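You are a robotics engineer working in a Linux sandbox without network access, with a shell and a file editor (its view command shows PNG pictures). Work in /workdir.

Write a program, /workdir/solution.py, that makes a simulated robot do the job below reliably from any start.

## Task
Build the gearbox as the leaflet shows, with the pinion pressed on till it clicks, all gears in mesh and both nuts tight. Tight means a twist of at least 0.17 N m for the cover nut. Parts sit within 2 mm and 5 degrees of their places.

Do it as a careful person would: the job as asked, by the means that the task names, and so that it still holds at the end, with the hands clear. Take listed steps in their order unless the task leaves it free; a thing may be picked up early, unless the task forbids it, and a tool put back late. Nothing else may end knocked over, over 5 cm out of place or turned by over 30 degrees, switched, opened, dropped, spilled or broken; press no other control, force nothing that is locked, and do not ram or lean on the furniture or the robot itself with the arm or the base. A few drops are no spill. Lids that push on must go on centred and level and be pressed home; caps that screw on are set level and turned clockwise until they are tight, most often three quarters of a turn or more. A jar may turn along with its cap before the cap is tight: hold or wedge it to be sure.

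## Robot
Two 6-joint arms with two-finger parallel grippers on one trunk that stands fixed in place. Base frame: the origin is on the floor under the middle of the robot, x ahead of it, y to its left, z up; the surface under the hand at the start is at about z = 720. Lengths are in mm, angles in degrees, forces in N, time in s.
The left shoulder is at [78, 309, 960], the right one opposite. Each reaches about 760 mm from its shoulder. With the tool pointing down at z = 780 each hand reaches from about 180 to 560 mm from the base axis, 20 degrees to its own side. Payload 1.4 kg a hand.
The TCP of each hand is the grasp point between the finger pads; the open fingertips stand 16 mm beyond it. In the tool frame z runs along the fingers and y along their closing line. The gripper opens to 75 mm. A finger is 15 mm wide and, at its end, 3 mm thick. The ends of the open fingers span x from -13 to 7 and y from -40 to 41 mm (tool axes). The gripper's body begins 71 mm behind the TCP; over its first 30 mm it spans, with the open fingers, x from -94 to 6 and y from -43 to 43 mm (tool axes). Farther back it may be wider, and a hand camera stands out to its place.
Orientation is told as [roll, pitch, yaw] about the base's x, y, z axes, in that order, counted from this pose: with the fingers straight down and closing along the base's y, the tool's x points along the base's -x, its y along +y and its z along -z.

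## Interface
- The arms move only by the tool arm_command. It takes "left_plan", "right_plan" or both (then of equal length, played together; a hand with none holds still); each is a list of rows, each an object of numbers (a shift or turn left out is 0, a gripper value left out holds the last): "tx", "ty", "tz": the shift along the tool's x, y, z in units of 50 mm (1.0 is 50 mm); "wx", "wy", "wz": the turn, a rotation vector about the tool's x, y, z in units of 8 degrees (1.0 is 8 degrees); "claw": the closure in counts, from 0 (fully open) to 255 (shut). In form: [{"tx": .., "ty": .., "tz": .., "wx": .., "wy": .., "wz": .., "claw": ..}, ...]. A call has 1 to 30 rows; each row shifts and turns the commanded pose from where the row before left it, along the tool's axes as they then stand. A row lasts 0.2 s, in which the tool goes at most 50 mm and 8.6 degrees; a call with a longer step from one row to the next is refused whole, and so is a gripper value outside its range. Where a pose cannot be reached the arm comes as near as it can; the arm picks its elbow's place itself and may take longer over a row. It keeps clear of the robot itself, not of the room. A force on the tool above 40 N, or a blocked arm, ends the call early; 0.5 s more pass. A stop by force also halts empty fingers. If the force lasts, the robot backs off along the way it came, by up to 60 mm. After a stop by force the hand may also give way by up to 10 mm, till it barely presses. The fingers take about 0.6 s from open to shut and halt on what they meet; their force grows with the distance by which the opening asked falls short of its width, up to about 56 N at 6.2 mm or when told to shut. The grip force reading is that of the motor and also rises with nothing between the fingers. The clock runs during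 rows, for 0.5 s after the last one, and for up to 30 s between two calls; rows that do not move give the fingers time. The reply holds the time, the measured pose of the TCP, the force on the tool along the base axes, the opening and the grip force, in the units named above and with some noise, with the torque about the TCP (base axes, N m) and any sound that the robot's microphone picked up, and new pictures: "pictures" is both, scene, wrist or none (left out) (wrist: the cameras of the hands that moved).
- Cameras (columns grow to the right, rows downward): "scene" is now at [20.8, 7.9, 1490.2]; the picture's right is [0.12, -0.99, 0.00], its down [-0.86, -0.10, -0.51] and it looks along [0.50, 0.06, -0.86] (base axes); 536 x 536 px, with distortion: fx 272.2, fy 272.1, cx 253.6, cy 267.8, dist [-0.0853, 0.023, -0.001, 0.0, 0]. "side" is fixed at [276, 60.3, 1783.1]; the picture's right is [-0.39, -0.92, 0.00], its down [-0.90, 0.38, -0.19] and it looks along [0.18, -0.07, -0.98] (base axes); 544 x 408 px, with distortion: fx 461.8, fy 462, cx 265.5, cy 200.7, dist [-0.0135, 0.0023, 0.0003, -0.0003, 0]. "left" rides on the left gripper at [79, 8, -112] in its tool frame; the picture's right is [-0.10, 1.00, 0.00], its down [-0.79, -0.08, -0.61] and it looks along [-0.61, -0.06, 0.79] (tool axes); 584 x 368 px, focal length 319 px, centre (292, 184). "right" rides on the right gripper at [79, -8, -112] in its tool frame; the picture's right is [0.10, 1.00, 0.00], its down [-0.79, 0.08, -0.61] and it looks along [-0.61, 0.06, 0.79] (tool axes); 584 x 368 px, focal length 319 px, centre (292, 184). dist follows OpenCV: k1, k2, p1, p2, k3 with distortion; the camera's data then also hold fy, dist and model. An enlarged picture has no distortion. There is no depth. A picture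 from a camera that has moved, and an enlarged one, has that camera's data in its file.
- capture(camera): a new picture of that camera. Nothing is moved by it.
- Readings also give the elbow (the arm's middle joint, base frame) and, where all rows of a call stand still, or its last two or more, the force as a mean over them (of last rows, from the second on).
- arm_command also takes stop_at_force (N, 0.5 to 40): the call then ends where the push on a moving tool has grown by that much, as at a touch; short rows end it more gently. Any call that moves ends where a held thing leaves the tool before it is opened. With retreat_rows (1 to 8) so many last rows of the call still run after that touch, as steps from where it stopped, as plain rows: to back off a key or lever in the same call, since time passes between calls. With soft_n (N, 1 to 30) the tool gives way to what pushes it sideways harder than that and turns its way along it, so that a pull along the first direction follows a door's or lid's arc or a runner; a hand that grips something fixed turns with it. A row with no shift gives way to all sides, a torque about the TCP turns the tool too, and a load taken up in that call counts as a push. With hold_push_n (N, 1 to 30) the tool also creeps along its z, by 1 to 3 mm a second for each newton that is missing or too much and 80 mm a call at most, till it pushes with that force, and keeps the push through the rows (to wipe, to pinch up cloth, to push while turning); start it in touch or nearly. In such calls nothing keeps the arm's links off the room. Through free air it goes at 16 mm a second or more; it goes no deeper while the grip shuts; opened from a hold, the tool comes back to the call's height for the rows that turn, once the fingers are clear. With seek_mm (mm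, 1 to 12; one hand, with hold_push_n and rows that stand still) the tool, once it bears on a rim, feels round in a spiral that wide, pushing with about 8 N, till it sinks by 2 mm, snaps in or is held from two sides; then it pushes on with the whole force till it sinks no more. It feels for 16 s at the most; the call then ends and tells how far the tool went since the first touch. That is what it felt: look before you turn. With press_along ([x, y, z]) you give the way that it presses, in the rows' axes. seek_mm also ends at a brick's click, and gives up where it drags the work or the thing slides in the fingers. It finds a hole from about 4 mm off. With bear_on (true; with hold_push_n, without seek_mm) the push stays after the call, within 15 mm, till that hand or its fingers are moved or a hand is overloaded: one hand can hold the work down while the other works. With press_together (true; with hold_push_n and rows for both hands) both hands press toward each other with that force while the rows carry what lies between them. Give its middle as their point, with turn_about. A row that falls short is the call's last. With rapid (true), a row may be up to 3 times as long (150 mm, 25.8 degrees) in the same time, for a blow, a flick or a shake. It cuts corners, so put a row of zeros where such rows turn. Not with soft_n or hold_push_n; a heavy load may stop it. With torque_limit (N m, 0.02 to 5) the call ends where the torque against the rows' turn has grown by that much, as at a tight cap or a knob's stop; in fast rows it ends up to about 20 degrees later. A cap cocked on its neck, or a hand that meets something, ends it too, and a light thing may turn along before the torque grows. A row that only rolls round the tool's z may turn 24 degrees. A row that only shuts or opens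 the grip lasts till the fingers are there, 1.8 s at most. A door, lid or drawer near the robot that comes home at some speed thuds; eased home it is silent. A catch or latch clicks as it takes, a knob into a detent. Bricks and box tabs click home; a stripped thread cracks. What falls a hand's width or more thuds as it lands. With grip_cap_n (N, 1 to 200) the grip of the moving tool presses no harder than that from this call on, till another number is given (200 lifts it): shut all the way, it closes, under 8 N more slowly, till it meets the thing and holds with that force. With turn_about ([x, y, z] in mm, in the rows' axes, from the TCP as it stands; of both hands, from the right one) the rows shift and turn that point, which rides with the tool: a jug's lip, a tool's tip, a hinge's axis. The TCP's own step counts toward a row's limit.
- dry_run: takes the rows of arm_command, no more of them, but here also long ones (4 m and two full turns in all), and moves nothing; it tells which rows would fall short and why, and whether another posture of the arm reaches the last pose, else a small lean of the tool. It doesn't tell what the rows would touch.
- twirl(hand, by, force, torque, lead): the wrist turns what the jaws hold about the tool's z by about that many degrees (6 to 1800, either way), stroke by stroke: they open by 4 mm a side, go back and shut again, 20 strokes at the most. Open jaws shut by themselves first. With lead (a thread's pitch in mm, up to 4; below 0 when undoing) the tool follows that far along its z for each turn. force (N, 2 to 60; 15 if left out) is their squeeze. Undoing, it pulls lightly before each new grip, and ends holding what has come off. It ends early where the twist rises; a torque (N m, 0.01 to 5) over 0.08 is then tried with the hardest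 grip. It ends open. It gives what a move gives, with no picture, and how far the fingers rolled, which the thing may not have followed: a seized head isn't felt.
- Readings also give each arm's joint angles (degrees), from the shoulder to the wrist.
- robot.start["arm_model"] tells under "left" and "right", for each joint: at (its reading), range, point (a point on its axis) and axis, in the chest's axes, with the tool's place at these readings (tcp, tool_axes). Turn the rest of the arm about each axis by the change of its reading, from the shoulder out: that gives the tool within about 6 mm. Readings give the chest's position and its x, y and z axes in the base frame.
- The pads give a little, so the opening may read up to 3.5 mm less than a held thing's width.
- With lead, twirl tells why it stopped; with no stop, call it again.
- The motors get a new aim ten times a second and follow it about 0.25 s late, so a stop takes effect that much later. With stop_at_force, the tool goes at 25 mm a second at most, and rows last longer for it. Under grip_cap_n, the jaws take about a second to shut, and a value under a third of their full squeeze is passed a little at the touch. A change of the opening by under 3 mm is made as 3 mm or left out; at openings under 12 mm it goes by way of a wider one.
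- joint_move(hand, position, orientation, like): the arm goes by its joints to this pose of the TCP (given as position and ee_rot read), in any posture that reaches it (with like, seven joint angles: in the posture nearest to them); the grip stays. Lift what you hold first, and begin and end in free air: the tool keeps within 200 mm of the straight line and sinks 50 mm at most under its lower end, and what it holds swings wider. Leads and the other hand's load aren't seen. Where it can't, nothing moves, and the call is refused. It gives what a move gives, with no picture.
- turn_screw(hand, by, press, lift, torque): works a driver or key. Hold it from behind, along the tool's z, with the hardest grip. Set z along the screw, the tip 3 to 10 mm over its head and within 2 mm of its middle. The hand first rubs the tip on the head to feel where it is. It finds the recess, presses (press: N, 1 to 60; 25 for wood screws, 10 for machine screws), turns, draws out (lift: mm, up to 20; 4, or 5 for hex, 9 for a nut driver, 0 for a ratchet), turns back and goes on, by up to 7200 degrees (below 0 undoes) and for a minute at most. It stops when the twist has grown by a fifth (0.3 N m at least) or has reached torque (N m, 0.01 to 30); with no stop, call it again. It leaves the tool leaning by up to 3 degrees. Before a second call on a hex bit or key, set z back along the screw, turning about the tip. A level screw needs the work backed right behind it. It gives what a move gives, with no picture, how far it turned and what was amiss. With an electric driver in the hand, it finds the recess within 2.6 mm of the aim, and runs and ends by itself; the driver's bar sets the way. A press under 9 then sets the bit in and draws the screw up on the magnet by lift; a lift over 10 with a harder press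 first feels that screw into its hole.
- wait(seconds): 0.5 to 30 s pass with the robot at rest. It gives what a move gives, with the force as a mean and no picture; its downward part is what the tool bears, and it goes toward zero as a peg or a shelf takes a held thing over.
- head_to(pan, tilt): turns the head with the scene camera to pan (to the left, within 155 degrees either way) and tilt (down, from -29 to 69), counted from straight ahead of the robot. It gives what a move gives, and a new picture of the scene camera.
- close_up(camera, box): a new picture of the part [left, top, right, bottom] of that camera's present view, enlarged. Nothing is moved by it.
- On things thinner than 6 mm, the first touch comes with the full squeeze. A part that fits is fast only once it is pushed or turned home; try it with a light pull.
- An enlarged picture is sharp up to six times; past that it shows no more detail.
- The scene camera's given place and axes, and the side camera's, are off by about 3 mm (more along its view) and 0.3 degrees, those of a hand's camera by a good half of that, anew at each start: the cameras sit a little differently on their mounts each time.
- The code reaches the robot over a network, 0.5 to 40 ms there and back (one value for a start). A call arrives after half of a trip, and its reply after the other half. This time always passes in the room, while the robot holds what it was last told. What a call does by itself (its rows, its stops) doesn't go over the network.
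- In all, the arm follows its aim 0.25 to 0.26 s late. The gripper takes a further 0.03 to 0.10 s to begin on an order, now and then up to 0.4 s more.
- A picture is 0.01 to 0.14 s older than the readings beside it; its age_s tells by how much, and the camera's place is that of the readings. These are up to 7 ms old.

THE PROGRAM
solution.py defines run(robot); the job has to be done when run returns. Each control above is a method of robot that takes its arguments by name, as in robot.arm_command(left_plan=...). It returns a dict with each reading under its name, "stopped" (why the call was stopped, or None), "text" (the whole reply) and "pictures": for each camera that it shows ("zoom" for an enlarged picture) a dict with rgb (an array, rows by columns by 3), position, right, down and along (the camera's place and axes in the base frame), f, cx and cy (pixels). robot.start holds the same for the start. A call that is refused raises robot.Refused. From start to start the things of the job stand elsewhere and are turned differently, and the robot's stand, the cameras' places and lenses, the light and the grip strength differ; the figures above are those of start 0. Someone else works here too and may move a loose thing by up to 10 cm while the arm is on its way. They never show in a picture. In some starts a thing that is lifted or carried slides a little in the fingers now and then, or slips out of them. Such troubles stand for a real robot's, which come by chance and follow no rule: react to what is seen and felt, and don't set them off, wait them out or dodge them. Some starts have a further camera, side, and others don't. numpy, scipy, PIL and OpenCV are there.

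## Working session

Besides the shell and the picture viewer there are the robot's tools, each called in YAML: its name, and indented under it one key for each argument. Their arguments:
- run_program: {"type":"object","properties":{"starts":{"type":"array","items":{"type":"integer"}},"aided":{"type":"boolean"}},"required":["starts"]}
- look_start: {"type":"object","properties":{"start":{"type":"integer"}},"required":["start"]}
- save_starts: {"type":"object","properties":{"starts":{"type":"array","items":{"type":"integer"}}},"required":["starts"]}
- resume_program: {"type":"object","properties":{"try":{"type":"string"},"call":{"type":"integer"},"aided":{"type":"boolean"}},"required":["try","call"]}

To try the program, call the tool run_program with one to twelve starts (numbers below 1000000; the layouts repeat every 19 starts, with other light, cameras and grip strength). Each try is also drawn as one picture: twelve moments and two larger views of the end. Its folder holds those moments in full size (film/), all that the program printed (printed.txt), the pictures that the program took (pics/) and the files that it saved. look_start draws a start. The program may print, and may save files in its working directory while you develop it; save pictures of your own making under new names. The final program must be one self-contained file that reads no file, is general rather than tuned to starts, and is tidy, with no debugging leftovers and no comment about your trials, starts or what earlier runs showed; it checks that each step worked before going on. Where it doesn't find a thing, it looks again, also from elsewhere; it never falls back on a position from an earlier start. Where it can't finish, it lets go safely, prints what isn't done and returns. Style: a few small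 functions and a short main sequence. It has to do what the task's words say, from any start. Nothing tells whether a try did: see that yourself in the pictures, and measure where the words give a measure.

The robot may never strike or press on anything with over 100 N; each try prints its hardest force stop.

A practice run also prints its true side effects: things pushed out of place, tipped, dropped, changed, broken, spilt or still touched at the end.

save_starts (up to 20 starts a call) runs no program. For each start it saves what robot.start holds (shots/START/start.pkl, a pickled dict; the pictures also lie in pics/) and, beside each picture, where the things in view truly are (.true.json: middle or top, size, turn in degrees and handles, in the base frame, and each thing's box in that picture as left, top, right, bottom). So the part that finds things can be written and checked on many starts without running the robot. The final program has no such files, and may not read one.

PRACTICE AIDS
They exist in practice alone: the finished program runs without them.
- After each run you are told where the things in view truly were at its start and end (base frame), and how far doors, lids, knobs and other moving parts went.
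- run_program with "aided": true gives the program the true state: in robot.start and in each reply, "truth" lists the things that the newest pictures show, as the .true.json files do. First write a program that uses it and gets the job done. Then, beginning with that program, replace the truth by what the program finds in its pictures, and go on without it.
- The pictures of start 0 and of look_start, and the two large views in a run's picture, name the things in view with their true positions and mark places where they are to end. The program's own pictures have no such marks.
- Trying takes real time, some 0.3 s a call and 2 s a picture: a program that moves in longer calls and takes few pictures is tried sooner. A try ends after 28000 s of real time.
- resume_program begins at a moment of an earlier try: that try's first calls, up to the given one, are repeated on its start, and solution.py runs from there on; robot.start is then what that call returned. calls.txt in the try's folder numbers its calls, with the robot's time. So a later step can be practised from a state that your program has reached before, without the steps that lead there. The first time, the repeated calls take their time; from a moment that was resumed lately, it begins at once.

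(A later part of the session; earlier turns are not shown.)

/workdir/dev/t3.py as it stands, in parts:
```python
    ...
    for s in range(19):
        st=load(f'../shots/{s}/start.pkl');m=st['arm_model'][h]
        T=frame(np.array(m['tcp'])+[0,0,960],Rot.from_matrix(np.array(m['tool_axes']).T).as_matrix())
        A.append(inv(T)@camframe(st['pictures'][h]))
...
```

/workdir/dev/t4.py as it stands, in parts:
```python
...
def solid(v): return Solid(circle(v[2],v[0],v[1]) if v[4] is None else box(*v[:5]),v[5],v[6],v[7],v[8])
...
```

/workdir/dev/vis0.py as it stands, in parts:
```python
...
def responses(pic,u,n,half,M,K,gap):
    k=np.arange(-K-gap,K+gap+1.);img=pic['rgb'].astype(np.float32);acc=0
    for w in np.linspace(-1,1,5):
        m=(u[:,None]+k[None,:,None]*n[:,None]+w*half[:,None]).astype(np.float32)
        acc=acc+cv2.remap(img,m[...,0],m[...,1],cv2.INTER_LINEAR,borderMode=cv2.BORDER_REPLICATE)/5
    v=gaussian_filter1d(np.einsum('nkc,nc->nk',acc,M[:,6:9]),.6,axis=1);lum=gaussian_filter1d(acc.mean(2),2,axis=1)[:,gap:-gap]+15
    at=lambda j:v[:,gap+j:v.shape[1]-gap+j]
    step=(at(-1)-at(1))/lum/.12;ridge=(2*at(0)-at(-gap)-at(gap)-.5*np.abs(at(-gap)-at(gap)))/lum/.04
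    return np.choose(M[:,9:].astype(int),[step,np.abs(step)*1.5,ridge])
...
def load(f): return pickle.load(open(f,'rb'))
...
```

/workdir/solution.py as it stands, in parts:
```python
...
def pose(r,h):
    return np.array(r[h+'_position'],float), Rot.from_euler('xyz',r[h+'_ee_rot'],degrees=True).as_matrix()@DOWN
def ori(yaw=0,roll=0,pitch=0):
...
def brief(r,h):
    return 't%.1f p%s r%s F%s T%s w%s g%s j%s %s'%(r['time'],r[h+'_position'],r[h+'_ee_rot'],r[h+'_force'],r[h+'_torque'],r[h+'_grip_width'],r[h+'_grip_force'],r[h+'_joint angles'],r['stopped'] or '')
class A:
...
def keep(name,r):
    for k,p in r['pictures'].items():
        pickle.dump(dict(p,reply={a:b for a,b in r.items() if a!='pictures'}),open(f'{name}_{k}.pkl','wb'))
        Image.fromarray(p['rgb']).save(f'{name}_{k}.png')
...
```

View /tmp/m.png

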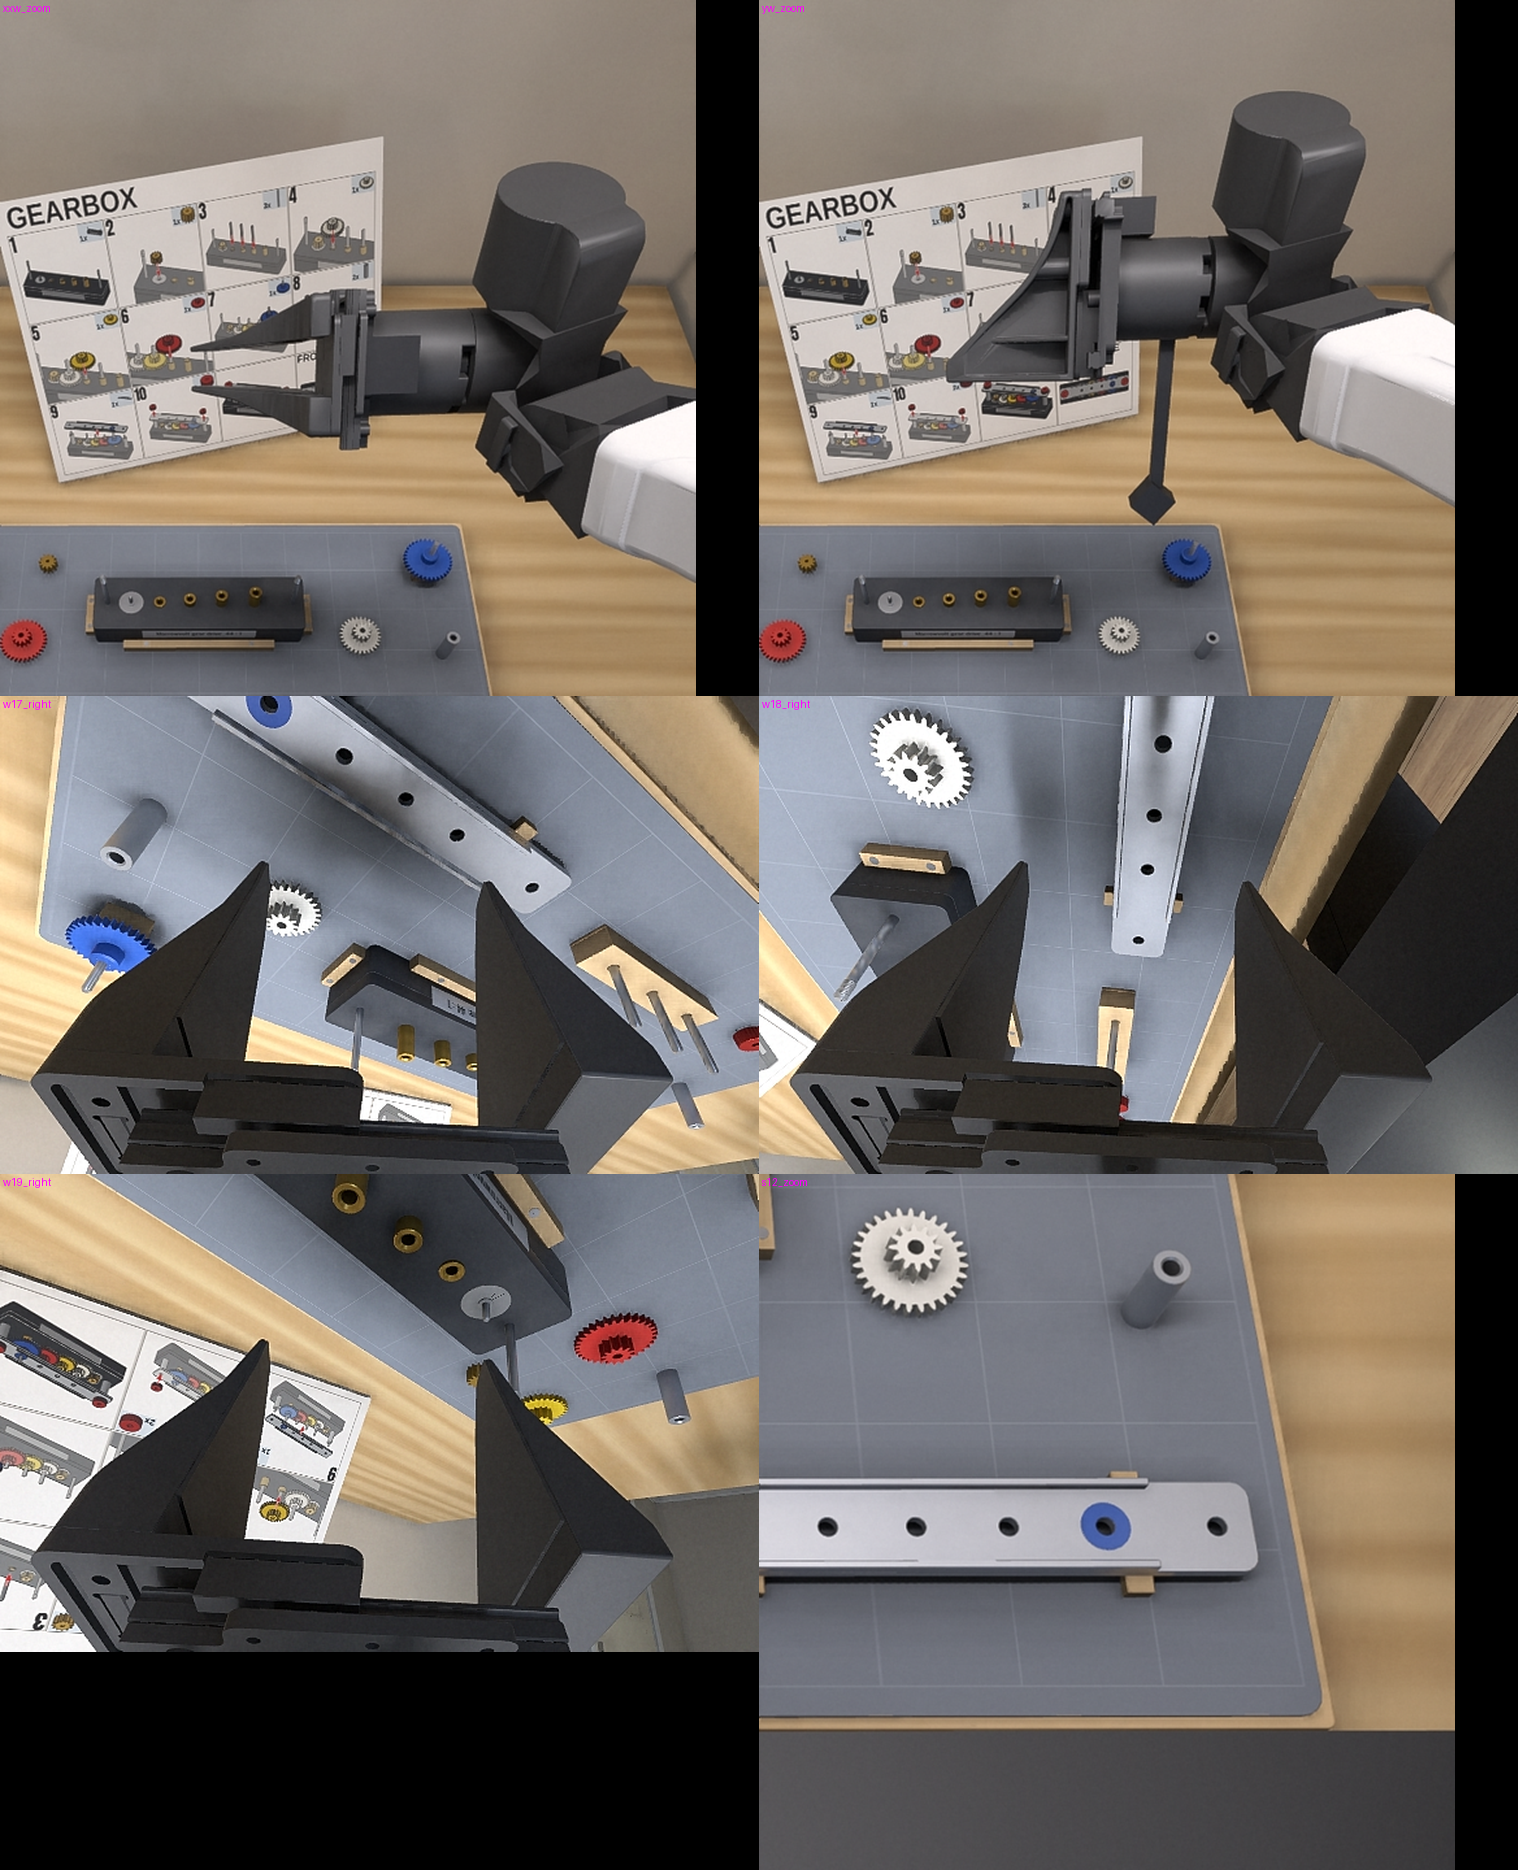

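```bash
mkdir -p /workdir/dev/src; cd /workdir/dev/src
cat > a_geometry.py <<'E'
"""Builds the leaflet's gearbox with two soft arms that are guided by their hand cameras.

Poses are 4 x 4 matrices (mm, degrees) in the work frame, which lies on the mat under the middle of the housing.
"""
from collections import namedtuple

import cv2
import numpy as np
from numpy.linalg import inv, norm
from scipy.ndimage import gaussian_filter1d
from scipy.spatial.transform import Rotation


class Setback(Exception):
    """A step did not work and may be tried again."""


# ---------------------------------------------------------------- poses

def frame(origin, axes=np.eye(3)):
    pose = np.eye(4)
    pose[:3, :3], pose[:3, 3] = axes, origin
    return pose


def twist(d):
    """Pose from a shift and a rotation vector."""
    return frame(d[:3], Rotation.from_rotvec(d[3:], degrees=True).as_matrix())


def untwist(pose):
    return np.concatenate([pose[..., :3, 3], Rotation.from_matrix(pose[..., :3, :3]).as_rotvec(degrees=True)], -1)


def upright(x=0, y=0, z=0, yaw=0):
    return twist([x, y, z, 0, 0, yaw])


def raised(pose, height):
    return upright(z=height) @ pose


def yaw_of(pose):
    return np.degrees(np.arctan2(pose[1, 0] - pose[0, 1], pose[0, 0] + pose[1, 1]))


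def lean_of(pose):
    return np.degrees(np.arccos(np.clip(pose[2, 2], -1, 1)))


def wrap(angle, period=360):
    return (angle + period / 2) % period - period / 2


def apply(pose, points):
    return np.asarray(points, float) @ pose[:3, :3].T + pose[:3, 3]


def unit(v):
    return v / np.maximum(norm(v, axis=-1, keepdims=True), 1e-9)


# ---------------------------------------------------------------- models of the things

# A tint is the mix of red, green and blue in which a face is brighter than what lies round it.
LIGHT, WARM = np.ones(3) / 3, np.array([1, 0, -1.])
RED, YELLOW, BLUE = np.array([1, -.3, -.2]), np.array([.6, .4, -.7]), np.array([-.7, 0, 1])
STEP, EITHER, RIDGE = range(3)      # kinds of edge: brighter inside, brighter on either side, a thin line

Solid = namedtuple('Solid', 'x y half_x half_y corner bottom top tint kind teeth', defaults=[STEP, 0])


def rod(radius, bottom, top, tint, x=0, y=0, kind=STEP):
    return Solid(x, y, radius, radius, radius, bottom, top, tint, kind)


def cog(teeth, bottom, top, tint):
    return rod(.75 * teeth + 1.5, bottom, top, tint)._replace(teeth=teeth)


def hole(radius, level, tint, y=0):
    return rod(radius, level, level, -tint, y=y)


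def compound(teeth, tint):
    return [cog(teeth, 0, 6, tint), cog(12, 6, 17, tint), hole(3.1, 17, tint)]


class Body:
    """A rigid thing made of upright solids; its pose is None till it has been seen."""

    def __init__(self, name, solids, pose=None, lines=np.zeros((0, 10))):
        self.name, self.solids, self.pose, self.lines = name, solids, pose, lines
        self.sizes = np.array([s[:7] for s in solids], float)
        self.height = self.sizes[:, 6].max()
        self.radius = self.sizes[:, 2:4].max()
        self.round = self.sizes[0, 2] == self.sizes[0, 3]

    def outside(self, flat):
        """Distance of points (..., solid, 2) from the footprint of each solid."""
        q = np.abs(flat - self.sizes[:, :2]) - self.sizes[:, 2:4] + self.sizes[:, 4:5]
        return norm(np.maximum(q, 0), axis=-1) + np.minimum(q.max(-1), 0) - self.sizes[:, 4]

    def distance(self, points):
        """Distance of work-frame points from the body and the space under it."""
        local = apply(inv(self.pose), points)[..., None, :]
        aside, above = self.outside(local[..., :2]), local[..., 2] - self.sizes[:, 6]
        return np.where(above > 0, np.hypot(np.maximum(aside, 0), above), aside).min(-1)

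    def covers(self, points, eye):
        """Which solid hides which point from the eye (point, solid); all in the body's own frame."""
        start, ray = points[:, None], (eye - points)[:, None]
        rise = np.where(np.abs(ray[..., 2]) < 1e-6, 1e-6, ray[..., 2])
        ends = (self.sizes[:, 5] + .2 - start[..., 2]) / rise, (self.sizes[:, 6] - .2 - start[..., 2]) / rise
        near, far = np.clip(np.minimum(*ends), 0, 1), np.clip(np.maximum(*ends), 0, 1)
        closest = ((self.sizes[:, :2] - start[..., :2]) * ray[..., :2]).sum(-1) / ((ray[..., :2] ** 2).sum(-1) + 1e-9)
        along = np.stack([near, (near + far) / 2, far, np.clip(closest, near, far)])
        inside = self.outside(start[..., :2] + along[..., None] * ray[..., :2]).min(0) < .4
        return inside & (far > near) & (self.sizes[:, 6] > self.sizes[:, 5])


def strokes(a, b, tint, kind, step):
    """Cuts the segments a-b into marks: rows of point, half length, tint and kind, with the inside on the left."""
    count = np.maximum(1, np.round(norm(b - a, axis=1) / step)).astype(int)
    i = np.repeat(np.arange(len(count)), count)
    share = (np.arange(len(i)) - np.repeat(np.cumsum(count) - count, count) + .5) / count[i]
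    span = (b - a)[i]
    return np.c_[a[i] + share[:, None] * span, .4 * span / count[i, None],
                 np.broadcast_to(tint, a.shape)[i], np.broadcast_to(kind, count.shape)[i]]


def outline(solid):
    """Corners of a solid's footprint, anticlockwise."""
    if solid.teeth:
        radius = np.tile(solid.corner - np.array([3.3, 1.6, .2, .2, 1.6, 3.3]), solid.teeth)
        angle = np.repeat(np.arange(solid.teeth) * 2 * np.pi / solid.teeth, 6)
        angle += np.tile([-.95, -.9, -.3, .3, .9, .95], solid.teeth) / radius
        return np.c_[radius * np.cos(angle), radius * np.sin(angle)]
    count = 24 if solid.corner > 4 else 16 if solid.corner else 4
    angle = (np.arange(count) + .5) * 2 * np.pi / count
    way = np.c_[np.cos(angle), np.sin(angle)]
    reach = np.array(solid[2:4]) - solid.corner
    return solid[:2] + np.sign(way) * reach + way * solid.corner / np.cos(np.pi / count)


def edges(solid, eye, step):
    """Marks along the top rim of a solid and down its two flanks, as the eye sees them."""
    flat = outline(solid)
    a, low = (np.c_[flat, np.full(len(flat), z)] for z in (solid.top, solid.bottom))
    b = np.roll(a, -1, 0)
    front = np.cross(eye - a, b - a)[:, 2] > 0
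    dark_wall = front & (solid.top > solid.bottom) & (solid.tint.sum() < -.5)
    marks = [strokes(a, b, solid.tint, np.where(dark_wall, EITHER, solid.kind), step)]
    if solid.top - solid.bottom > 3 and not solid.teeth:
        down, up = front & ~np.roll(front, 1), ~front & np.roll(front, 1)
        marks.append(strokes(np.r_[a[down], low[up]], np.r_[low[down], a[up]], solid.tint, solid.kind, step / 2))
        if solid.half_x == solid.half_y == solid.corner and solid.bottom == 0:
            marks.append(strokes(low[front], np.roll(low, -1, 0)[front], solid.tint, EITHER, step))
    return np.vstack(marks)


SPINDLE, BUSHES, STUDS = 72, (41.6, 9.7, -23.7, -58.6), (97, -99)       # y on the housing
DECK, BUSH_TOPS, STUD_TOP = 33.8, (35.6, 42.6, 49.6, 56.6), 88          # heights over the mat
RACK_HOLES = [(-125, y, 3) for y in (100, 55, 10)]

MAT = Solid(-40, 0, 161, 306, 8, -.3, -.3, -WARM)
HOUSING = [Solid(0, 0, 31, 112, 6, 0, DECK, -LIGHT), rod(13, DECK, 34.3, LIGHT, y=SPINDLE),
           rod(2, 35, 45, LIGHT, y=SPINDLE, kind=EITHER),
           *[rod(6.3, DECK, top, WARM, y=y) for y, top in zip(BUSHES, BUSH_TOPS)],
           *[rod(2.7, DECK, STUD_TOP - 1, LIGHT, y=y, kind=EITHER) for y in STUDS]]
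FIXTURES = [*[Solid(x, 0, 4.8, 80.7, 0, 0, 9.7, WARM) for x in (-36.8, 36.8)],
            *[Solid(0, y, 22.4, 5, 0, 0, 9.7, WARM) for y in (-117.7, 117.7)],
            *[Solid(-135, y, 24, 5, 0, 0, 7, WARM) for y in (-241, -109)],
            Solid(-125, 54.8, 13.2, 64.7, 0, 0, 17.5, WARM), Solid(60, -255, 14.7, 14.7, 0, 0, 17.5, WARM)]
GRID = strokes(np.array([[x, -300, .15] for x in np.arange(-190.3, 111, 50)] + [[-190, y, .15] for y in range(-300, 301, 50)]),
               np.array([[x, 300, .15] for x in np.arange(-190.3, 111, 50)] + [[110, y, .15] for y in range(-300, 301, 50)]),
               LIGHT, RIDGE, 10)

PINION = [cog(12, 0, 12, YELLOW), hole(2, 12, YELLOW)]
AXLE = [rod(3, 0, 56.5, LIGHT, kind=EITHER)]
OUTPUT = [cog(34, 16, 22, BLUE), rod(9, 22, 31.3, BLUE), rod(3, 32, 52.5, LIGHT, kind=EITHER)]
PILLAR = [rod(7, 0, 41, LIGHT, kind=EITHER), hole(3.3, 40.2, LIGHT)]
COVER = [Solid(0, 0, 17, 112, 6, 0, 5, LIGHT), *[Solid(x, 0, 1, 75, 0, 5, 10, LIGHT) for x in (-16, 16)],
         rod(8.8, 5, 5, -WARM, y=BUSHES[3]), *[hole(3.4, 5, LIGHT, y) for y in STUDS + BUSHES]]
NUT = [rod(11.7, 0, 12, RED), hole(3, 12, RED)]


E
cat > b_vision.py <<'E'
# ---------------------------------------------------------------- fitting models to pictures

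Fit = namedtuple('Fit', 'pose quality spread')


def camera_pose(picture):
    axes = np.array([picture['right'], picture['down'], picture['along']]).T
    return frame(picture['position'], Rotation.from_matrix(axes).as_matrix())


def moved(pose, marks):
    return np.c_[apply(pose, marks[:, :3]), marks[:, 3:6] @ pose[:3, :3].T, marks[:, 6:]]


class Sight:
    """A picture with the pose of its camera and a mask of what the robot's own hand hides."""

    def __init__(self, picture, camera, hand=()):
        self.image, self.camera = picture['rgb'].astype(np.float32), camera
        self.focal, self.centre = picture['f'], np.array([picture['cx'], picture['cy']]) - .5
        self.free = np.zeros(self.image.shape[:2], np.uint8)
        self.free[3:-3, 3:-3] = 1
        for corners in hand:
            hull = cv2.convexHull(np.int32(self.pixels(corners)))
            cv2.fillConvexPoly(self.free, hull, 0)
            cv2.polylines(self.free, [hull], True, 0, 3)

    def pixels(self, points):
        seen = apply(inv(self.camera), points)
        return seen[..., :2] / np.maximum(seen[..., 2:], 1) * self.focal + self.centre

    def sample(self, layer, points):
        column, row = np.moveaxis(np.clip(np.rint(self.pixels(points)), 0, np.array(self.free.shape[::-1]) - 1), -1, 0)
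        return layer[row.astype(int), column.astype(int)]

    def marks(self, body, others, step=8):
        """The body's marks that can be seen from here, in the work frame."""
        eye = self.camera[:3, 3]
        own_eye = apply(inv(body.pose), eye)
        groups = [edges(solid, own_eye, step) for solid in body.solids] + [body.lines]
        owner = np.repeat(np.arange(len(groups)), [len(g) for g in groups])
        marks = np.vstack(groups)
        hidden = (body.covers(marks[:, :3], own_eye) & (owner[:, None] != np.arange(len(body.solids)))).any(1)
        marks = moved(body.pose, marks[~hidden])
        marks = marks[self.sample(self.free, marks[:, :3]) > 0]
        for other in others:
            if other is not body:
                back = inv(other.pose)
                marks = marks[~other.covers(apply(back, marks[:, :3]), apply(back, eye)).any(1)]
        return marks

    def profiles(self, marks, pivot, reach):
        """Edge strength across each mark within reach pixels, and how a twist at the pivot shifts the mark."""
        at = self.pixels(marks[:, :3])
        half = self.pixels(marks[:, :3] + marks[:, 3:6]) - at
        normal = unit(half)[:, ::-1] * [-1, 1]
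        across = at[:, None] + np.arange(-reach - 2, reach + 3)[:, None] * normal[:, None]
        colour = np.mean([cv2.remap(self.image, np.float32(across + w * half[:, None]), None, cv2.INTER_LINEAR,
                                    borderMode=cv2.BORDER_REPLICATE) for w in np.linspace(-1, 1, 5)], 0)
        v = gaussian_filter1d(np.einsum('nkc,nc->nk', colour, marks[:, 6:9]), .6, axis=1)
        light = gaussian_filter1d(colour.mean(2), 2, axis=1)[:, 2:-2] + 15
        step = (v[:, 1:-3] - v[:, 3:-1]) / light / .12
        ridge = (2 * v[:, 2:-2] - v[:, :-4] - v[:, 4:] - .5 * np.abs(v[:, :-4] - v[:, 4:])) / light / .04
        strength = np.choose(marks[:, 9:].astype(int), [step, 1.5 * np.abs(step), ridge])
        seen = apply(inv(self.camera), marks[:, :3])
        slope = np.c_[normal, -(normal * seen[:, :2]).sum(1) / seen[:, 2]] * self.focal / seen[:, 2:]
        slope = slope @ (inv(self.camera) @ pivot)[:3, :3]
        return strength, np.c_[slope, np.radians(np.cross(apply(inv(pivot), marks[:, :3]), slope))]

    def rough_twist(self, marks, pivot, doubt):
        """Evolves a population of twists toward the one that lays most marks on edges."""
        spread = np.median(norm(self.profiles(marks, pivot, 1)[1] * doubt, axis=1))
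        reach = int(np.clip(3.5 * spread, 6, 90))
        strength, slope = self.profiles(marks, pivot, reach)
        rng = np.random.default_rng(len(marks))
        crowd = rng.normal(size=(1500, 6)) * doubt
        for generation in range(10):
            soft = gaussian_filter1d(np.clip(strength - .3, 0, 1), max(.8, spread / 4 * .7 ** generation), axis=1)
            soft = np.sqrt(soft + .02 * soft.max())
            soft[:, [0, -1]] = soft.mean(1, keepdims=True)
            score = soft[np.arange(len(marks)), np.clip(np.rint(crowd @ slope.T).astype(int) + reach, 0, 2 * reach)].sum(1)
            best = crowd[np.argsort(.02 * ((crowd / doubt) ** 2).sum(1) - score / (score.std() + 1e-9))[:40]]
            a, b, c = best[rng.integers(40, size=(3, 500))]
            crowd = np.vstack([best, a + .5 * (b - c)])
        return best[0]

    def fit(self, marks, pivot, doubt, rough=False):
        """The motion that lays the marks on the picture's edges; doubt is its expected size in the pivot's axes."""
        doubt = np.maximum(doubt, 1e-3)
        if len(marks) < 8:
            return Fit(np.eye(4), 0, doubt)
        total = self.rough_twist(marks, pivot, doubt) if rough else np.zeros(6)
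        rows = np.arange(len(marks))
        for reach in (4, 3, 2, 2):
            strength, slope = self.profiles(moved(pivot @ twist(total) @ inv(pivot), marks), pivot, reach + 1)
            steps, inner = np.arange(-reach, reach + 1), strength[:, 1:-1]
            peaks = np.clip(inner, 0, 4) * (inner >= strength[:, :-2]) * (inner >= strength[:, 2:])
            i = np.argmax(peaks * np.exp(-.5 * (steps / reach) ** 2), 1)
            before, peak, after = (strength[rows, i + k] for k in range(3))
            offset = steps[i] + np.clip(.5 * (after - before) / np.maximum(2 * peak - before - after, 1e-6), -.5, .5)
            trust, change = np.clip(peaks[rows, i] - .25, 0, 1), np.zeros(6)
            for scale in (reach / 2, reach / 3, max(reach / 5, .5)):
                weighted = slope.T * 2 * trust / (1 + ((offset - slope @ change) / scale) ** 2) ** 2
                information = weighted @ slope + np.diag(doubt ** -2)
                change = np.linalg.solve(information, weighted @ offset - total / doubt ** 2)
            total = total + change
        quality = np.mean(np.minimum(3 * trust, 1) * np.exp(-(offset - slope @ change) ** 2))
        return Fit(pivot @ twist(total) @ inv(pivot), quality, np.sqrt(np.diag(inv(information))))

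    def contrast(self, solids, spots, reach, count):
        """How well the top rims of the solids stand out when they are put at each spot (x, y, z, yaw)."""
        marks = np.vstack([edges(s._replace(bottom=s.top), np.zeros(3), 4 * reach) for s in solids])
        marks = marks[np.random.default_rng(0).permutation(len(marks))[:count]]
        outward = reach * unit(marks[:, [4, 3, 5]] * [1, -1, 0])
        pairs = np.stack([marks[:, :3] - outward, marks[:, :3] + outward])
        scale = self.focal / norm(spots[:, :3].mean(0) - self.camera[:3, 3])
        soft = cv2.GaussianBlur(self.image, (0, 0), max(.5, reach * scale / 2))
        scores = []
        for some in np.array_split(spots, len(spots) // 5000 + 1):
            flat = (pairs[..., 0] + 1j * pairs[..., 1]) * np.exp(1j * np.radians(some[:, 3]))[:, None, None]
            points = np.stack(np.broadcast_arrays(flat.real, flat.imag, pairs[..., 2]), -1) + some[:, None, None, :3]
            colour = self.sample(soft, points)
            step = ((colour[:, 0] - colour[:, 1]) * marks[:, 6:9]).sum(2) / (colour.mean((1, 3)) + 15)
            scores.append((np.tanh(step / .25) * self.sample(self.free, points[:, 0])).mean(1))
        return np.concatenate(scores)

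    def find(self, body, spots, pitch, others, doubt, tries):
        """The best fit of the body near the most promising spots, which lie pitch apart."""
        plain = [rod(s.corner - 1.5, s.bottom, s.top, s.tint) if s.teeth else s for s in body.solids]
        score = self.contrast(plain, spots, max(pitch, 2), 40)
        best, model = Fit(None, 0, None), Body(body.name, body.solids, lines=body.lines)
        for _ in range(tries):
            spot = spots[np.argmax(score)]
            score[(norm(spots[:, :3] - spot[:3], axis=1) < 4 * pitch) & (np.abs(wrap(spots[:, 3] - spot[3])) < 20)] = -1
            if body.solids[0].teeth:
                near = lattice(spot[:3], 1.5, .75, np.arange(0, 180, 1.5))
                spot = near[np.argmax(self.contrast([s for s in body.solids if s.teeth], near, .7, 100))]
            model.pose = upright(*spot)
            for rough in (pitch > 2, False):
                fit = self.fit(self.marks(model, others), model.pose, doubt, rough)
                model.pose = fit.pose @ model.pose
            if fit.quality > best.quality:
                best = fit._replace(pose=model.pose)
        return best


def lattice(centre, reach, pitch, yaws=(0,)):
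    """Spots (x, y, z, yaw) round a centre."""
    x, y = (c + np.arange(-r, r + 1e-6, pitch) for c, r in zip(centre, np.broadcast_to(reach, 2)))
    return np.stack(np.meshgrid(x, y, centre[2], yaws), -1).reshape(-1, 4)


E
cat > c_arm.py <<'E'
# ---------------------------------------------------------------- the arms

JOINTS = [0, 1, 3, 4, 5, 6]
FRICTION = np.array([.3, .7, .28, .35, .42, .3])        # how far a sliding joint trails its command
BACKLASH = np.array([.13, 0, 0, 0, .07, 0])             # how far a link trails its motor
FINGERS_DOWN = frame([0, 0, 0], np.diag([-1., 1, -1]))
TIP = np.array([2, 0, 15.])                             # between the fingertips, in the tool frame

# A finger in the tool frame with y counted from its pad: the outline that the hand camera sees, and its bulk.
FINGER_RIM = np.array([[7, 15.9, -35], [7, 6.9, -13.5], [7, 2.26, 12.5], [7, 0, 13.15], [-4, 0, 14.7], [-16.9, 0, .2], [-35, 1.35, -19]])
FINGER = np.array([[x, y, z] for z in np.arange(-58, 16, 4.6)
                   for y in (0, np.interp(z, [-58, -35, -13.5, 16], [27, 16, 7.5, 3]))
                   for x in np.linspace(7, np.interp(z, [-58, -50, -36, 0, 16], [-94, -73, -50, -17, -5]), 6)])
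PALM = np.array([[x, y, z] for x in np.linspace(-94, 10, 9) for y in np.linspace(-50, 50, 11) for z in (-56, -75)])
CAMERA = np.array([[x, y, z] for x in (30, 50, 70, 100) for y in (-22, -8, 8, 22) for z in (-103, -120, -135)])


def both_fingers(points, opening):
    return [(points + [0, opening / 2, 0]) * [1, side, 1] for side in (1, -1)]


def hand_at(point, heading, tilt):
    """Tool pose with the fingertips at the point, closing level and leaning forward along the heading."""
    return upright(*point, heading) @ twist([0, 0, 0, 0, -tilt, 0]) @ FINGERS_DOWN @ frame(-TIP)


class Arm:
    """One arm: its kinematics, what is known of its errors, and motion that allows for its friction."""

    def __init__(self, robot, side):
        self.robot, self.side = robot, side
        model = robot.start['arm_model'][side]
        chest = frame(robot.start['chest position'], np.transpose(robot.start['chest axes']))
        self.home, self.limits = np.array(model['at'])[JOINTS], np.array(model['range'])[JOINTS]
        self.axes = unit(np.array(model['axis'])[JOINTS] @ chest[:3, :3].T)
        self.points = apply(chest, np.array(model['point'])[JOINTS])
        self.tool = chest @ frame(model['tcp'], Rotation.from_matrix(np.transpose(model['tool_axes'])).as_matrix())
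        self.screws = np.zeros((6, 4, 4))
        self.screws[:, :3, :3] = np.cross(np.eye(3), self.axes[:, None])
        self.screws[:, :3, 3] = np.cross(self.points, self.axes)
        self.work = np.eye(4)               # the work frame in the base frame
        self.motors = self.home
        self.lag = np.zeros(6)              # command minus motor
        self.play = np.zeros(6)             # motor minus link
        self.error = np.zeros(6)            # true joint angle minus link, as last seen by the camera
        self.friction = FRICTION.copy()
        self.load = self.hold = None        # the part in the fingers and its pose in the tool frame
        self.read(robot.start)
        self.mount = inv(self.forward(self.motors)[0]) @ camera_pose(robot.start['pictures'][side])

    def forward(self, joints):
        """Tool poses in the base frame, and their change per degree of each joint."""
        angle = np.radians(joints - self.home)[..., None, None]
        links = np.eye(4) + np.sin(angle) * self.screws + (1 - np.cos(angle)) * (self.screws @ self.screws)
        for i in range(1, 6):
            links[..., i, :, :] = links[..., i - 1, :, :] @ links[..., i, :, :]
        pose = links[..., 5, :, :] @ self.tool
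        axes = (links[..., :3, :3] @ self.axes[..., None])[..., 0]
        points = (links[..., :3, :3] @ self.points[..., None])[..., 0] + links[..., :3, 3]
        return pose, np.concatenate([np.radians(np.cross(axes, pose[..., None, :3, 3] - points)), axes], -1).swapaxes(-1, -2)

    def inverse(self, poses, joints):
        """Joint angles for tool poses in the base frame, sought from the given ones, and how far they miss."""
        joints = np.broadcast_to(joints, poses.shape[:-2] + (6,)).astype(float)
        weight = np.array([1, 1, 1, 4, 4, 4.])
        for _ in range(30):
            now, slope = self.forward(joints)
            miss = untwist(poses @ inv(now))
            miss[..., :3] = poses[..., :3, 3] - now[..., :3, 3]
            miss, slope = miss * weight, slope * weight[:, None]
            if np.abs(miss).max() < .005:
                break
            back = slope.swapaxes(-1, -2)
            step = np.linalg.solve(back @ slope + .01 * np.eye(6), back @ miss[..., None])[..., 0]
            joints = joints + step * 20 / np.maximum(np.abs(step).max(-1, keepdims=True), 20)
            joints[..., 2] = np.maximum(joints[..., 2], 12)
        return joints, norm(miss, axis=-1)

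    def read(self, reply):
        axes = Rotation.from_euler('xyz', reply[self.side + '_ee_rot'], degrees=True).as_matrix()
        pose = frame(reply[self.side + '_position'], axes) @ FINGERS_DOWN
        motors = self.inverse(pose, np.array(reply[self.side + '_joint angles'])[JOINTS])[0]
        self.play = np.clip(self.play + motors - self.motors, -BACKLASH, BACKLASH)
        self.motors, self.opening, self.reply = motors, reply[self.side + '_grip_width'], reply

    @property
    def joints(self):
        return self.motors - self.play + self.error

    @property
    def pose(self):
        return inv(self.work) @ self.forward(self.joints)[0]

    def seen_at(self, pose):
        self.error = self.error + self.inverse(self.work @ pose, self.joints)[0] - self.joints

    def send(self, rows, **options):
        reply = self.robot.arm_command(**{self.side + '_plan': rows}, **options)
        self.read(reply)
        return reply

    def follow(self, path, free=True, claw=None, **options):
        """Takes the links along a path of joint angles; each command leads by the friction and backlash."""
        motors, lag, play, at = self.motors, self.lag, self.play, self.joints
        commands, way = [motors + lag], np.zeros(6)
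        for joints in path:
            go = np.abs(joints - at) > .02
            way = np.where(go, np.sign(joints - at), way)
            lead = np.where(go & free & (lag * way > self.friction), lag, way * self.friction)
            lag, play, at = np.where(go, lead, lag), np.where(go, way * BACKLASH, play), np.where(go, joints, at)
            commands.append(at - self.error + play + lag)
        poses = self.forward(np.array(commands))[0]
        steps = untwist(inv(poses[:-1]) @ poses[1:]) / [50, 50, 50, 8, 8, 8]
        rows = [dict(zip(('tx', 'ty', 'tz', 'wx', 'wy', 'wz'), map(float, step))) for step in steps] + [{'tx': 0}]
        if claw is not None:
            rows[0]['claw'] = claw
        for first in range(0, len(rows), 30):
            reply = self.send(rows[first:first + 30], **options)
            if reply['stopped']:
                self.lag = np.zeros(6)
                return reply
        slid = free & (way * (self.motors - motors) > .05) | free & (np.abs(path[-1] - path[0]) > 2)
        self.lag = np.where(slid, way * self.friction, commands[-1] - self.motors)
        return reply

    def line(self, goal, speed):
        """Joint path for a straight move of the fingertips at speed mm a row, gentle at both ends."""
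        start, end = self.joints, self.inverse(self.work @ goal, self.posture(goal))[0]
        a, b = apply(self.work @ self.pose, TIP), apply(self.work @ goal, TIP)
        turn = norm(untwist(inv(self.pose) @ goal)[3:])
        rows = max(norm(b - a) / speed, turn / 6, np.abs(end - start).max() / 8)
        count = int(rows + 3) if rows > 1.5 else int(rows + 1)
        pace = np.minimum(np.minimum(np.arange(count), np.arange(count)[::-1]) + 1, 3)
        share = (np.cumsum(pace) / pace.sum())[:, None]
        guess = start + share * (end - start)
        poses = self.forward(guess)[0]
        poses[:, :3, 3] = a + share * (b - a) - poses[:, :3, :3] @ TIP
        return self.inverse(poses, guess)[0]

    def posture(self, poses):
        """Rough joint angles for tool poses in the work frame."""
        poses = self.work @ poses
        out = poses[..., :2, 3] - self.points[0, :2]
        bearing = np.degrees(np.arctan2(out[..., 1], out[..., 0]))
        heading = np.degrees(np.arctan2(-poses[..., 0, 1], poses[..., 1, 1]))
        way = np.sign(self.axes[0, 2])
        return np.stack(np.broadcast_arrays(way * bearing, 45, 60, 60, 90, way * wrap(bearing - heading)), -1)

    def move(self, goal, speed=35, **options):
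        return self.follow(self.line(goal, speed), **options)


E
cat > ../mk.sh <<'E'
#!/bin/bash
# mk.sh [tail]: builds dev/sol.py (clean) and solution.py (clean + dev tail)
cd /workdir/dev
cat src/[a-z]_*.py > sol.py
if [ -n "$1" ]; then cat sol.py devtail.py "$1" > ../solution.py; else cp sol.py ../solution.py; fi
python3 -m py_compile ../solution.py
E
chmod +x ../mk.sh; cd ..; cat src/*.py > sol.py; cat > u1.py <<'E'
from sol import *
import pickle,time
np.set_printoptions(precision=2,suppress=True,linewidth=160)
class R: pass
r=R();r.start=pickle.load(open('../shots/0/start.pkl','rb'))
for s in('left','right'):
    a=Arm(r,s);print(a.motors,a.mount,a.pose,sep='\n')
    a.work=upright(547,-10,740)
    for h in(-90,-30,0,30,90):
        g=hand_at([-100,0,50],h,20);t=time.time();print(h,a.posture(g),a.inverse(a.work@g,a.posture(g)),time.time()-t)
    print(a.line(hand_at([-100,0,150],0,20),35))
E
python3 u1.py
```

```text
[-26.74   5.36  97.13  77.33  90.81 -26.44]
[[  -0.1    -0.79   -0.61   78.97]
 [   1.     -0.08   -0.06    7.59]
 [   0.     -0.61    0.79 -113.13]
 [   0.      0.      0.      1.  ]]
[[ -1.    -0.01  -0.   280.82]
 [ -0.01   1.     0.01 435.75]
 [  0.     0.01  -1.   988.59]
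 [  0.     0.     0.     1.  ]]
-90 [ 38.41  45.    60.    60.    90.   -51.59] (array([ 36.97,  51.85,  69.23,  46.58,  74.14, -51.3 ]), np.float64(0.004187518623152392)) 0.000705718994140625
-30 [38.76 45.   60.   60.   90.    8.76] (array([39.05, 48.21, 76.6 , 35.42, 93.09,  8.51]), np.float64(0.005757577759670823)) 0.00058746337890625
0 [38.94 45.   60.   60.   90.   38.94] (array([ 40.11,  50.23,  72.47,  41.74, 102.73,  38.36]), np.float64(0.004505533637089877)) 0.0005605220794677734
30 [39.05 45.   60.   60.   90.   69.05] (array([ 40.76,  54.96,  63.11,  55.09, 108.84,  69.62]), np.float64(0.004747062381154401)) 0.0005497932434082031
90 [ 39.  45.  60.  60.  90. 129.] (array([ 40.35,  73.3 ,  27.76,  92.2 , 105.11, 132.12]), np.float64(0.008025921460256904)) 0.0008184909820556641
[[-24.38   4.77  98.2   76.5   91.06 -24.13]
 [-19.6    3.91  99.95  74.93  91.68 -19.44]
 [-12.42   3.41 101.73  72.71  92.67 -12.4 ]
 [ -5.39   3.83 102.51  70.62  93.73  -5.52]
 [  1.3    5.11 102.36  68.66  94.85   1.02]
 [  7.51   7.14 101.35  66.85  95.98   7.09]
 [ 13.17   9.81  99.51  65.19  97.1   12.6 ]
 [ 18.25  13.    96.92  63.72  98.19  17.54]
 [ 22.76  16.62  93.61  62.46  99.21  21.9 ]
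 [ 26.72  20.6   89.61  61.43 100.15  25.71]
 [ 30.2   24.89  84.92  60.65 100.97  29.03]
 [ 33.23  29.49  79.5   60.16 101.66  31.91]
 [ 35.86  34.42  73.27  60.01 102.2   34.38]
 [ 38.14  39.79  66.    60.34 102.57  36.52]
 [ 39.48  43.71  60.39  60.92 102.7   37.78]
 [ 40.11  45.81  57.26  61.37 102.73  38.36]]
[14.43 11.08 87.74 81.12 89.39 14.33]
[[   0.1    -0.79   -0.61   79.81]
 [   1.      0.08    0.06   -7.89]
 [   0.     -0.61    0.79 -111.75]
 [   0.      0.      0.      1.  ]]
[[  -1.     -0.     -0.    327.81]
 [  -0.      1.      0.01 -218.14]
 [   0.      0.01   -1.   1000.9 ]
 [   0.      0.      0.      1.  ]]
-90 [ 37.16  45.    60.    60.    90.   127.16] (array([ 38.6 ,  65.41,  43.35,  84.03, 105.5 , 130.35]), np.float64(0.002503954040269409)) 0.0007450580596923828
-30 [37.21 45.   60.   60.   90.   67.21] (array([ 38.94,  51.36,  69.87,  51.31, 108.61,  67.71]), np.float64(0.004708520688749248)) 0.0005507469177246094
0 [37.09 45.   60.   60.   90.   37.09] (array([ 38.24,  47.18,  78.12,  38.75, 102.22,  36.51]), np.float64(0.004603069889423096)) 0.0005621910095214844
30 [36.9 45.  60.  60.  90.   6.9] (array([37.14, 45.44, 81.65, 33.05, 92.43,  6.71]), np.float64(5.1290382225050654e-05)) 0.0006644725799560547
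90 [ 36.54  45.    60.    60.    90.   -53.46] (array([ 35.04,  49.15,  74.19,  44.86,  73.73, -53.28]), np.float64(0.004969008425469295)) 0.0005435943603515625
[[ 15.98  11.97  87.44  79.87  89.94  15.81]
 [ 18.89  13.9   86.63  77.45  91.05  18.59]
 [ 22.84  17.1   84.96  74.03  92.77  22.33]
 [ 26.32  20.62  82.75  70.83  94.51  25.6 ]
 [ 29.37  24.41  80.05  67.85  96.22  28.45]
 [ 32.05  28.43  76.87  65.07  97.88  30.92]
 [ 34.4   32.67  73.18  62.51  99.44  33.06]
 [ 36.45  37.14  68.95  60.16 100.9   34.91]
 [ 37.67  40.26  65.79  58.74 101.79  36.01]
 [ 38.24  41.87  64.1   58.07 102.22  36.51]]
```

```bash
cd /workdir/dev/src; df -h /workdir | tail -1; ls ../../runs/004_start12/pics | head -8; head -5 ../../runs/004_start12/calls.txt; du -sh ../../runs/004_start12/pics
python3 - <<'E'
s=open('c_arm.py').read()
s=s.replace("""for x in np.linspace(7, np.interp(z, [-58, -50, -36, 0, 16], [-94, -73, -50, -17, -5]), 6)])""","""for x in np.arange(7, np.interp(z, [-58, -50, -36, 0, 16], [-96, -75, -52, -19, -6]), -4)])""")
s=s.replace("""    return upright(*point, heading) @ twist([0, 0, 0, 0, -tilt, 0]) @ FINGERS_DOWN @ frame(-TIP)""","""    corner = 5 * np.sin(np.radians(tilt)) + 1
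    return upright(*point, heading) @ twist([0, 0, corner, 0, -tilt, 0]) @ FINGERS_DOWN @ frame(-TIP)""")
s=s.replace("with the fingertips at the point, closing","with the fingertips just over the point, closing")
s=s.replace("""        self.friction = FRICTION.copy()
""","""        self.friction = FRICTION.copy()
        self.last_seen = None               # motor angles at the last look
""")
s=s.replace("""self.joints)[0] - self.joints
""","""self.joints)[0] - self.joints
        self.last_seen = self.motors
""")
open('c_arm.py','w').write(s)
E
cat > d_bench.py <<'E'
# ---------------------------------------------------------------- the bench

MAT_HEIGHT = 740
PARKS = {'left': ([230, 450, 960], 20), 'right': ([230, -450, 960], -20)}
CARRY = 112             # nothing that moves across the bench hangs lower than this
STANDING = np.array([2, 2, 0, 0, 0, 3.])


class Part(Body):
    """A loose part: its seat (y, z) on the housing, how far over the seat it meets its pin or hole,
    the height and width at which it is gripped, and how high its foot stands on the board."""

    def __init__(self, name, solids, seat, entry, grip, width, stand=0):
        super().__init__(name, solids)
        self.seat, self.entry, self.grip, self.width, self.stand = upright(0, *seat), entry, grip, width, stand
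        self.placed = False


def parts_list():
    """The parts in the leaflet's order."""
    gears = zip(('white gear', 'yellow gear', 'red gear'), (28, 30, 32), (LIGHT, YELLOW, RED), BUSHES, BUSH_TOPS)
    return [Part('pinion', PINION, (SPINDLE, 35.5), 9.5, 2.5, 21),
            *[Part('axle', AXLE, (y, 24), top - 24, 42, 6, 3) for y, top in zip(BUSHES[:3], BUSH_TOPS)],
            *[Part(name, compound(teeth, tint), (y, top), 82 - top, 8, 21) for name, teeth, tint, y, top in gears],
            Part('blue gear', OUTPUT, (BUSHES[3], BUSH_TOPS[3] - 16), 16, 24, 18, 2),
            *[Part('pillar', PILLAR, (y, DECK), STUD_TOP - DECK, 26, 14) for y in STUDS],
            Part('cover', COVER, (0, 75), 19.6, -1, 34, 7),
            *[Part('nut', NUT, (y, 80), 8, 3, 23.4) for y in STUDS]]


class Bench:
    """The board, the housing, the parts and the arms, as last seen."""

    def __init__(self, robot):
        self.robot, self.parts = robot, parts_list()
        self.arms = [Arm(robot, side) for side in PARKS]
        self.board = Body('board', [MAT] + FIXTURES, np.eye(4), GRID)
        self.housing = Body('housing', HOUSING, np.eye(4))
        self.work = None

    @property
    def bodies(self):
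        for arm in self.arms:
            if arm.load:
                arm.load.pose = arm.pose @ arm.hold
        return [self.board, self.housing] + [part for part in self.parts if part.pose is not None]

    def park(self, arm):
        place, heading = PARKS[arm.side]
        goal = inv(arm.work) @ hand_at(place, heading, 0)
        if norm(untwist(inv(goal) @ arm.pose)) > 30:
            arm.move(goal, 42)

    def head_sight(self, box):
        picture = self.robot.close_up(camera='scene', box=[float(v) for v in box])['pictures']['zoom']
        return Sight(picture, inv(self.work) @ camera_pose(picture))

    def align(self, sight, pivot, doubt):
        """Corrects the pose of a sight's camera by the board and the housing."""
        for rough in (True, False):
            marks = np.vstack([sight.marks(body, self.bodies) for body in (self.board, self.housing)])
            fit = sight.fit(marks, pivot, doubt, rough)
            sight.camera = inv(fit.pose) @ sight.camera
        return fit

    def find_board(self):
        """Sets the work frame from the whole view of the head camera."""
        self.work = np.eye(4)
        rows, columns = self.robot.start['pictures']['scene']['rgb'].shape[:2]
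        sight = self.head_sight([0, 0, columns, rows])
        spots = lattice([480, 0, MAT_HEIGHT], [260, 300], 10, np.arange(-180, 180, 6))
        fit = sight.find(Body('board', [MAT, HOUSING[0]]), spots, 10, [], np.array([8, 8, 5, .3, .3, 3]), 4)
        self.work = fit.pose
        return fit

    def head_sights(self):
        """Two enlarged views from the head that cover the mat."""
        whole = Sight(self.robot.start['pictures']['scene'], inv(self.work) @ camera_pose(self.robot.start['pictures']['scene']))
        sights = []
        for side in (-1, 1):
            corners = whole.pixels([[x, side * y, z] for x in (-205, 125) for y in (-30, 315) for z in (0, 50)])
            sights.append(self.head_sight([*corners.min(0), *corners.max(0)]))
            self.align(sights[-1], np.eye(4), np.array([5, 5, 5, .5, .5, 1.5]))
        return sights
E
cat > ../devtail.py <<'E'


# ================================================================ development hooks
import pickle, time, os
np.set_printoptions(precision=2, suppress=True, linewidth=200)
LOGF = None
def log(*a):
    global LOGF
    LOGF = LOGF or open('dev.log', 'w')
    print(*a, file=LOGF, flush=True)
class Proxy:
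    def __init__(s, robot, n=0):
        s._r = robot; s.start = robot.start; s.Refused = robot.Refused; s.n = n; s.calls = []; s.time = 0; s.truth = {}
    def __getattr__(s, name):
        f = getattr(s._r, name)
        def call(**k):
            r = f(**k); s.n += 1; s.time = r.get('time', s.time)
            s.calls.append((s.n, name, k, {a: b for a, b in r.items() if a != 'pictures'}))
            if r.get('truth'): s.truth = r['truth']
            return r
        return call
E
cat > ../x1.py <<'E'
def run(robot):
    b = Bench(Proxy(robot))
    for a in b.arms: b.park(a)
    P = []
    cu = robot.close_up
    def keep(**k):
        r = cu(**k); P.append(r['pictures']['zoom']); return r
    b.robot.close_up = keep
    t = time.time(); f = b.find_board(); print(untwist(f.pose), f.quality, time.time() - t)
    b.head_sights()
    pickle.dump(P, open('head.pkl', 'wb'))
E
cd ..; ./mk.sh x1.py; cat > u2.py <<'E'
from sol import *
import pickle,time,json,glob
np.set_printoptions(precision=2,suppress=True,linewidth=160)
class R: pass
for s in range(0,19,3):
    r=R();r.start=pickle.load(open(f'../shots/{s}/start.pkl','rb'));p=dict(r.start['pictures']['scene'])
    K=np.array([[p['f'],0,p['cx']-.5],[0,p['f'],p['cy']-.5],[0,0,1]]);p['rgb']=cv2.undistort(p['rgb'],K,np.array(p['dist']))
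    r.close_up=lambda **k:dict(pictures=dict(zoom=p))
    b=Bench(r);t=time.time();f=b.find_board();print(s,untwist(f.pose),f.quality,time.time()-t)
E
python3 u2.py
```

```text
/dev/vda        252G  1.7G   80G   2% /
000_left.json
000_left.png
000_right.json
000_right.png
000_scene.json
000_scene.png
000_side.json
000_side.png
1 3.2 s arm_command
2 5.3 s arm_command
3 5.3 s capture
4 5.6 s close_up
5 5.8 s close_up
17M	../../runs/004_start12/pics
0 [546.86  -9.67 734.99   0.03   0.38  -0.12] 0.9064569756311286 2.141014814376831
3 [548.55  88.22 731.39   0.27   0.13   0.24] 0.8276253452426968 2.1962599754333496
6 [447.34 140.26 741.82   0.28   0.05   0.05] 0.7970678722213378 2.0354106426239014
9 [497.1   40.61 737.42  -0.04   0.16   0.19] 0.8786380302624085 2.096841335296631
12 [398.01  -8.82 737.35  -0.     0.62   0.23] 0.815625110907256 2.1042723655700684
15 [398.49 134.47 736.93   0.09   0.5   -0.09] 0.7750416621920635 2.1290266513824463
18 [550.34  39.73 737.05   0.22   0.07  -0.  ] 0.870060016954573 2.0225160121917725
```

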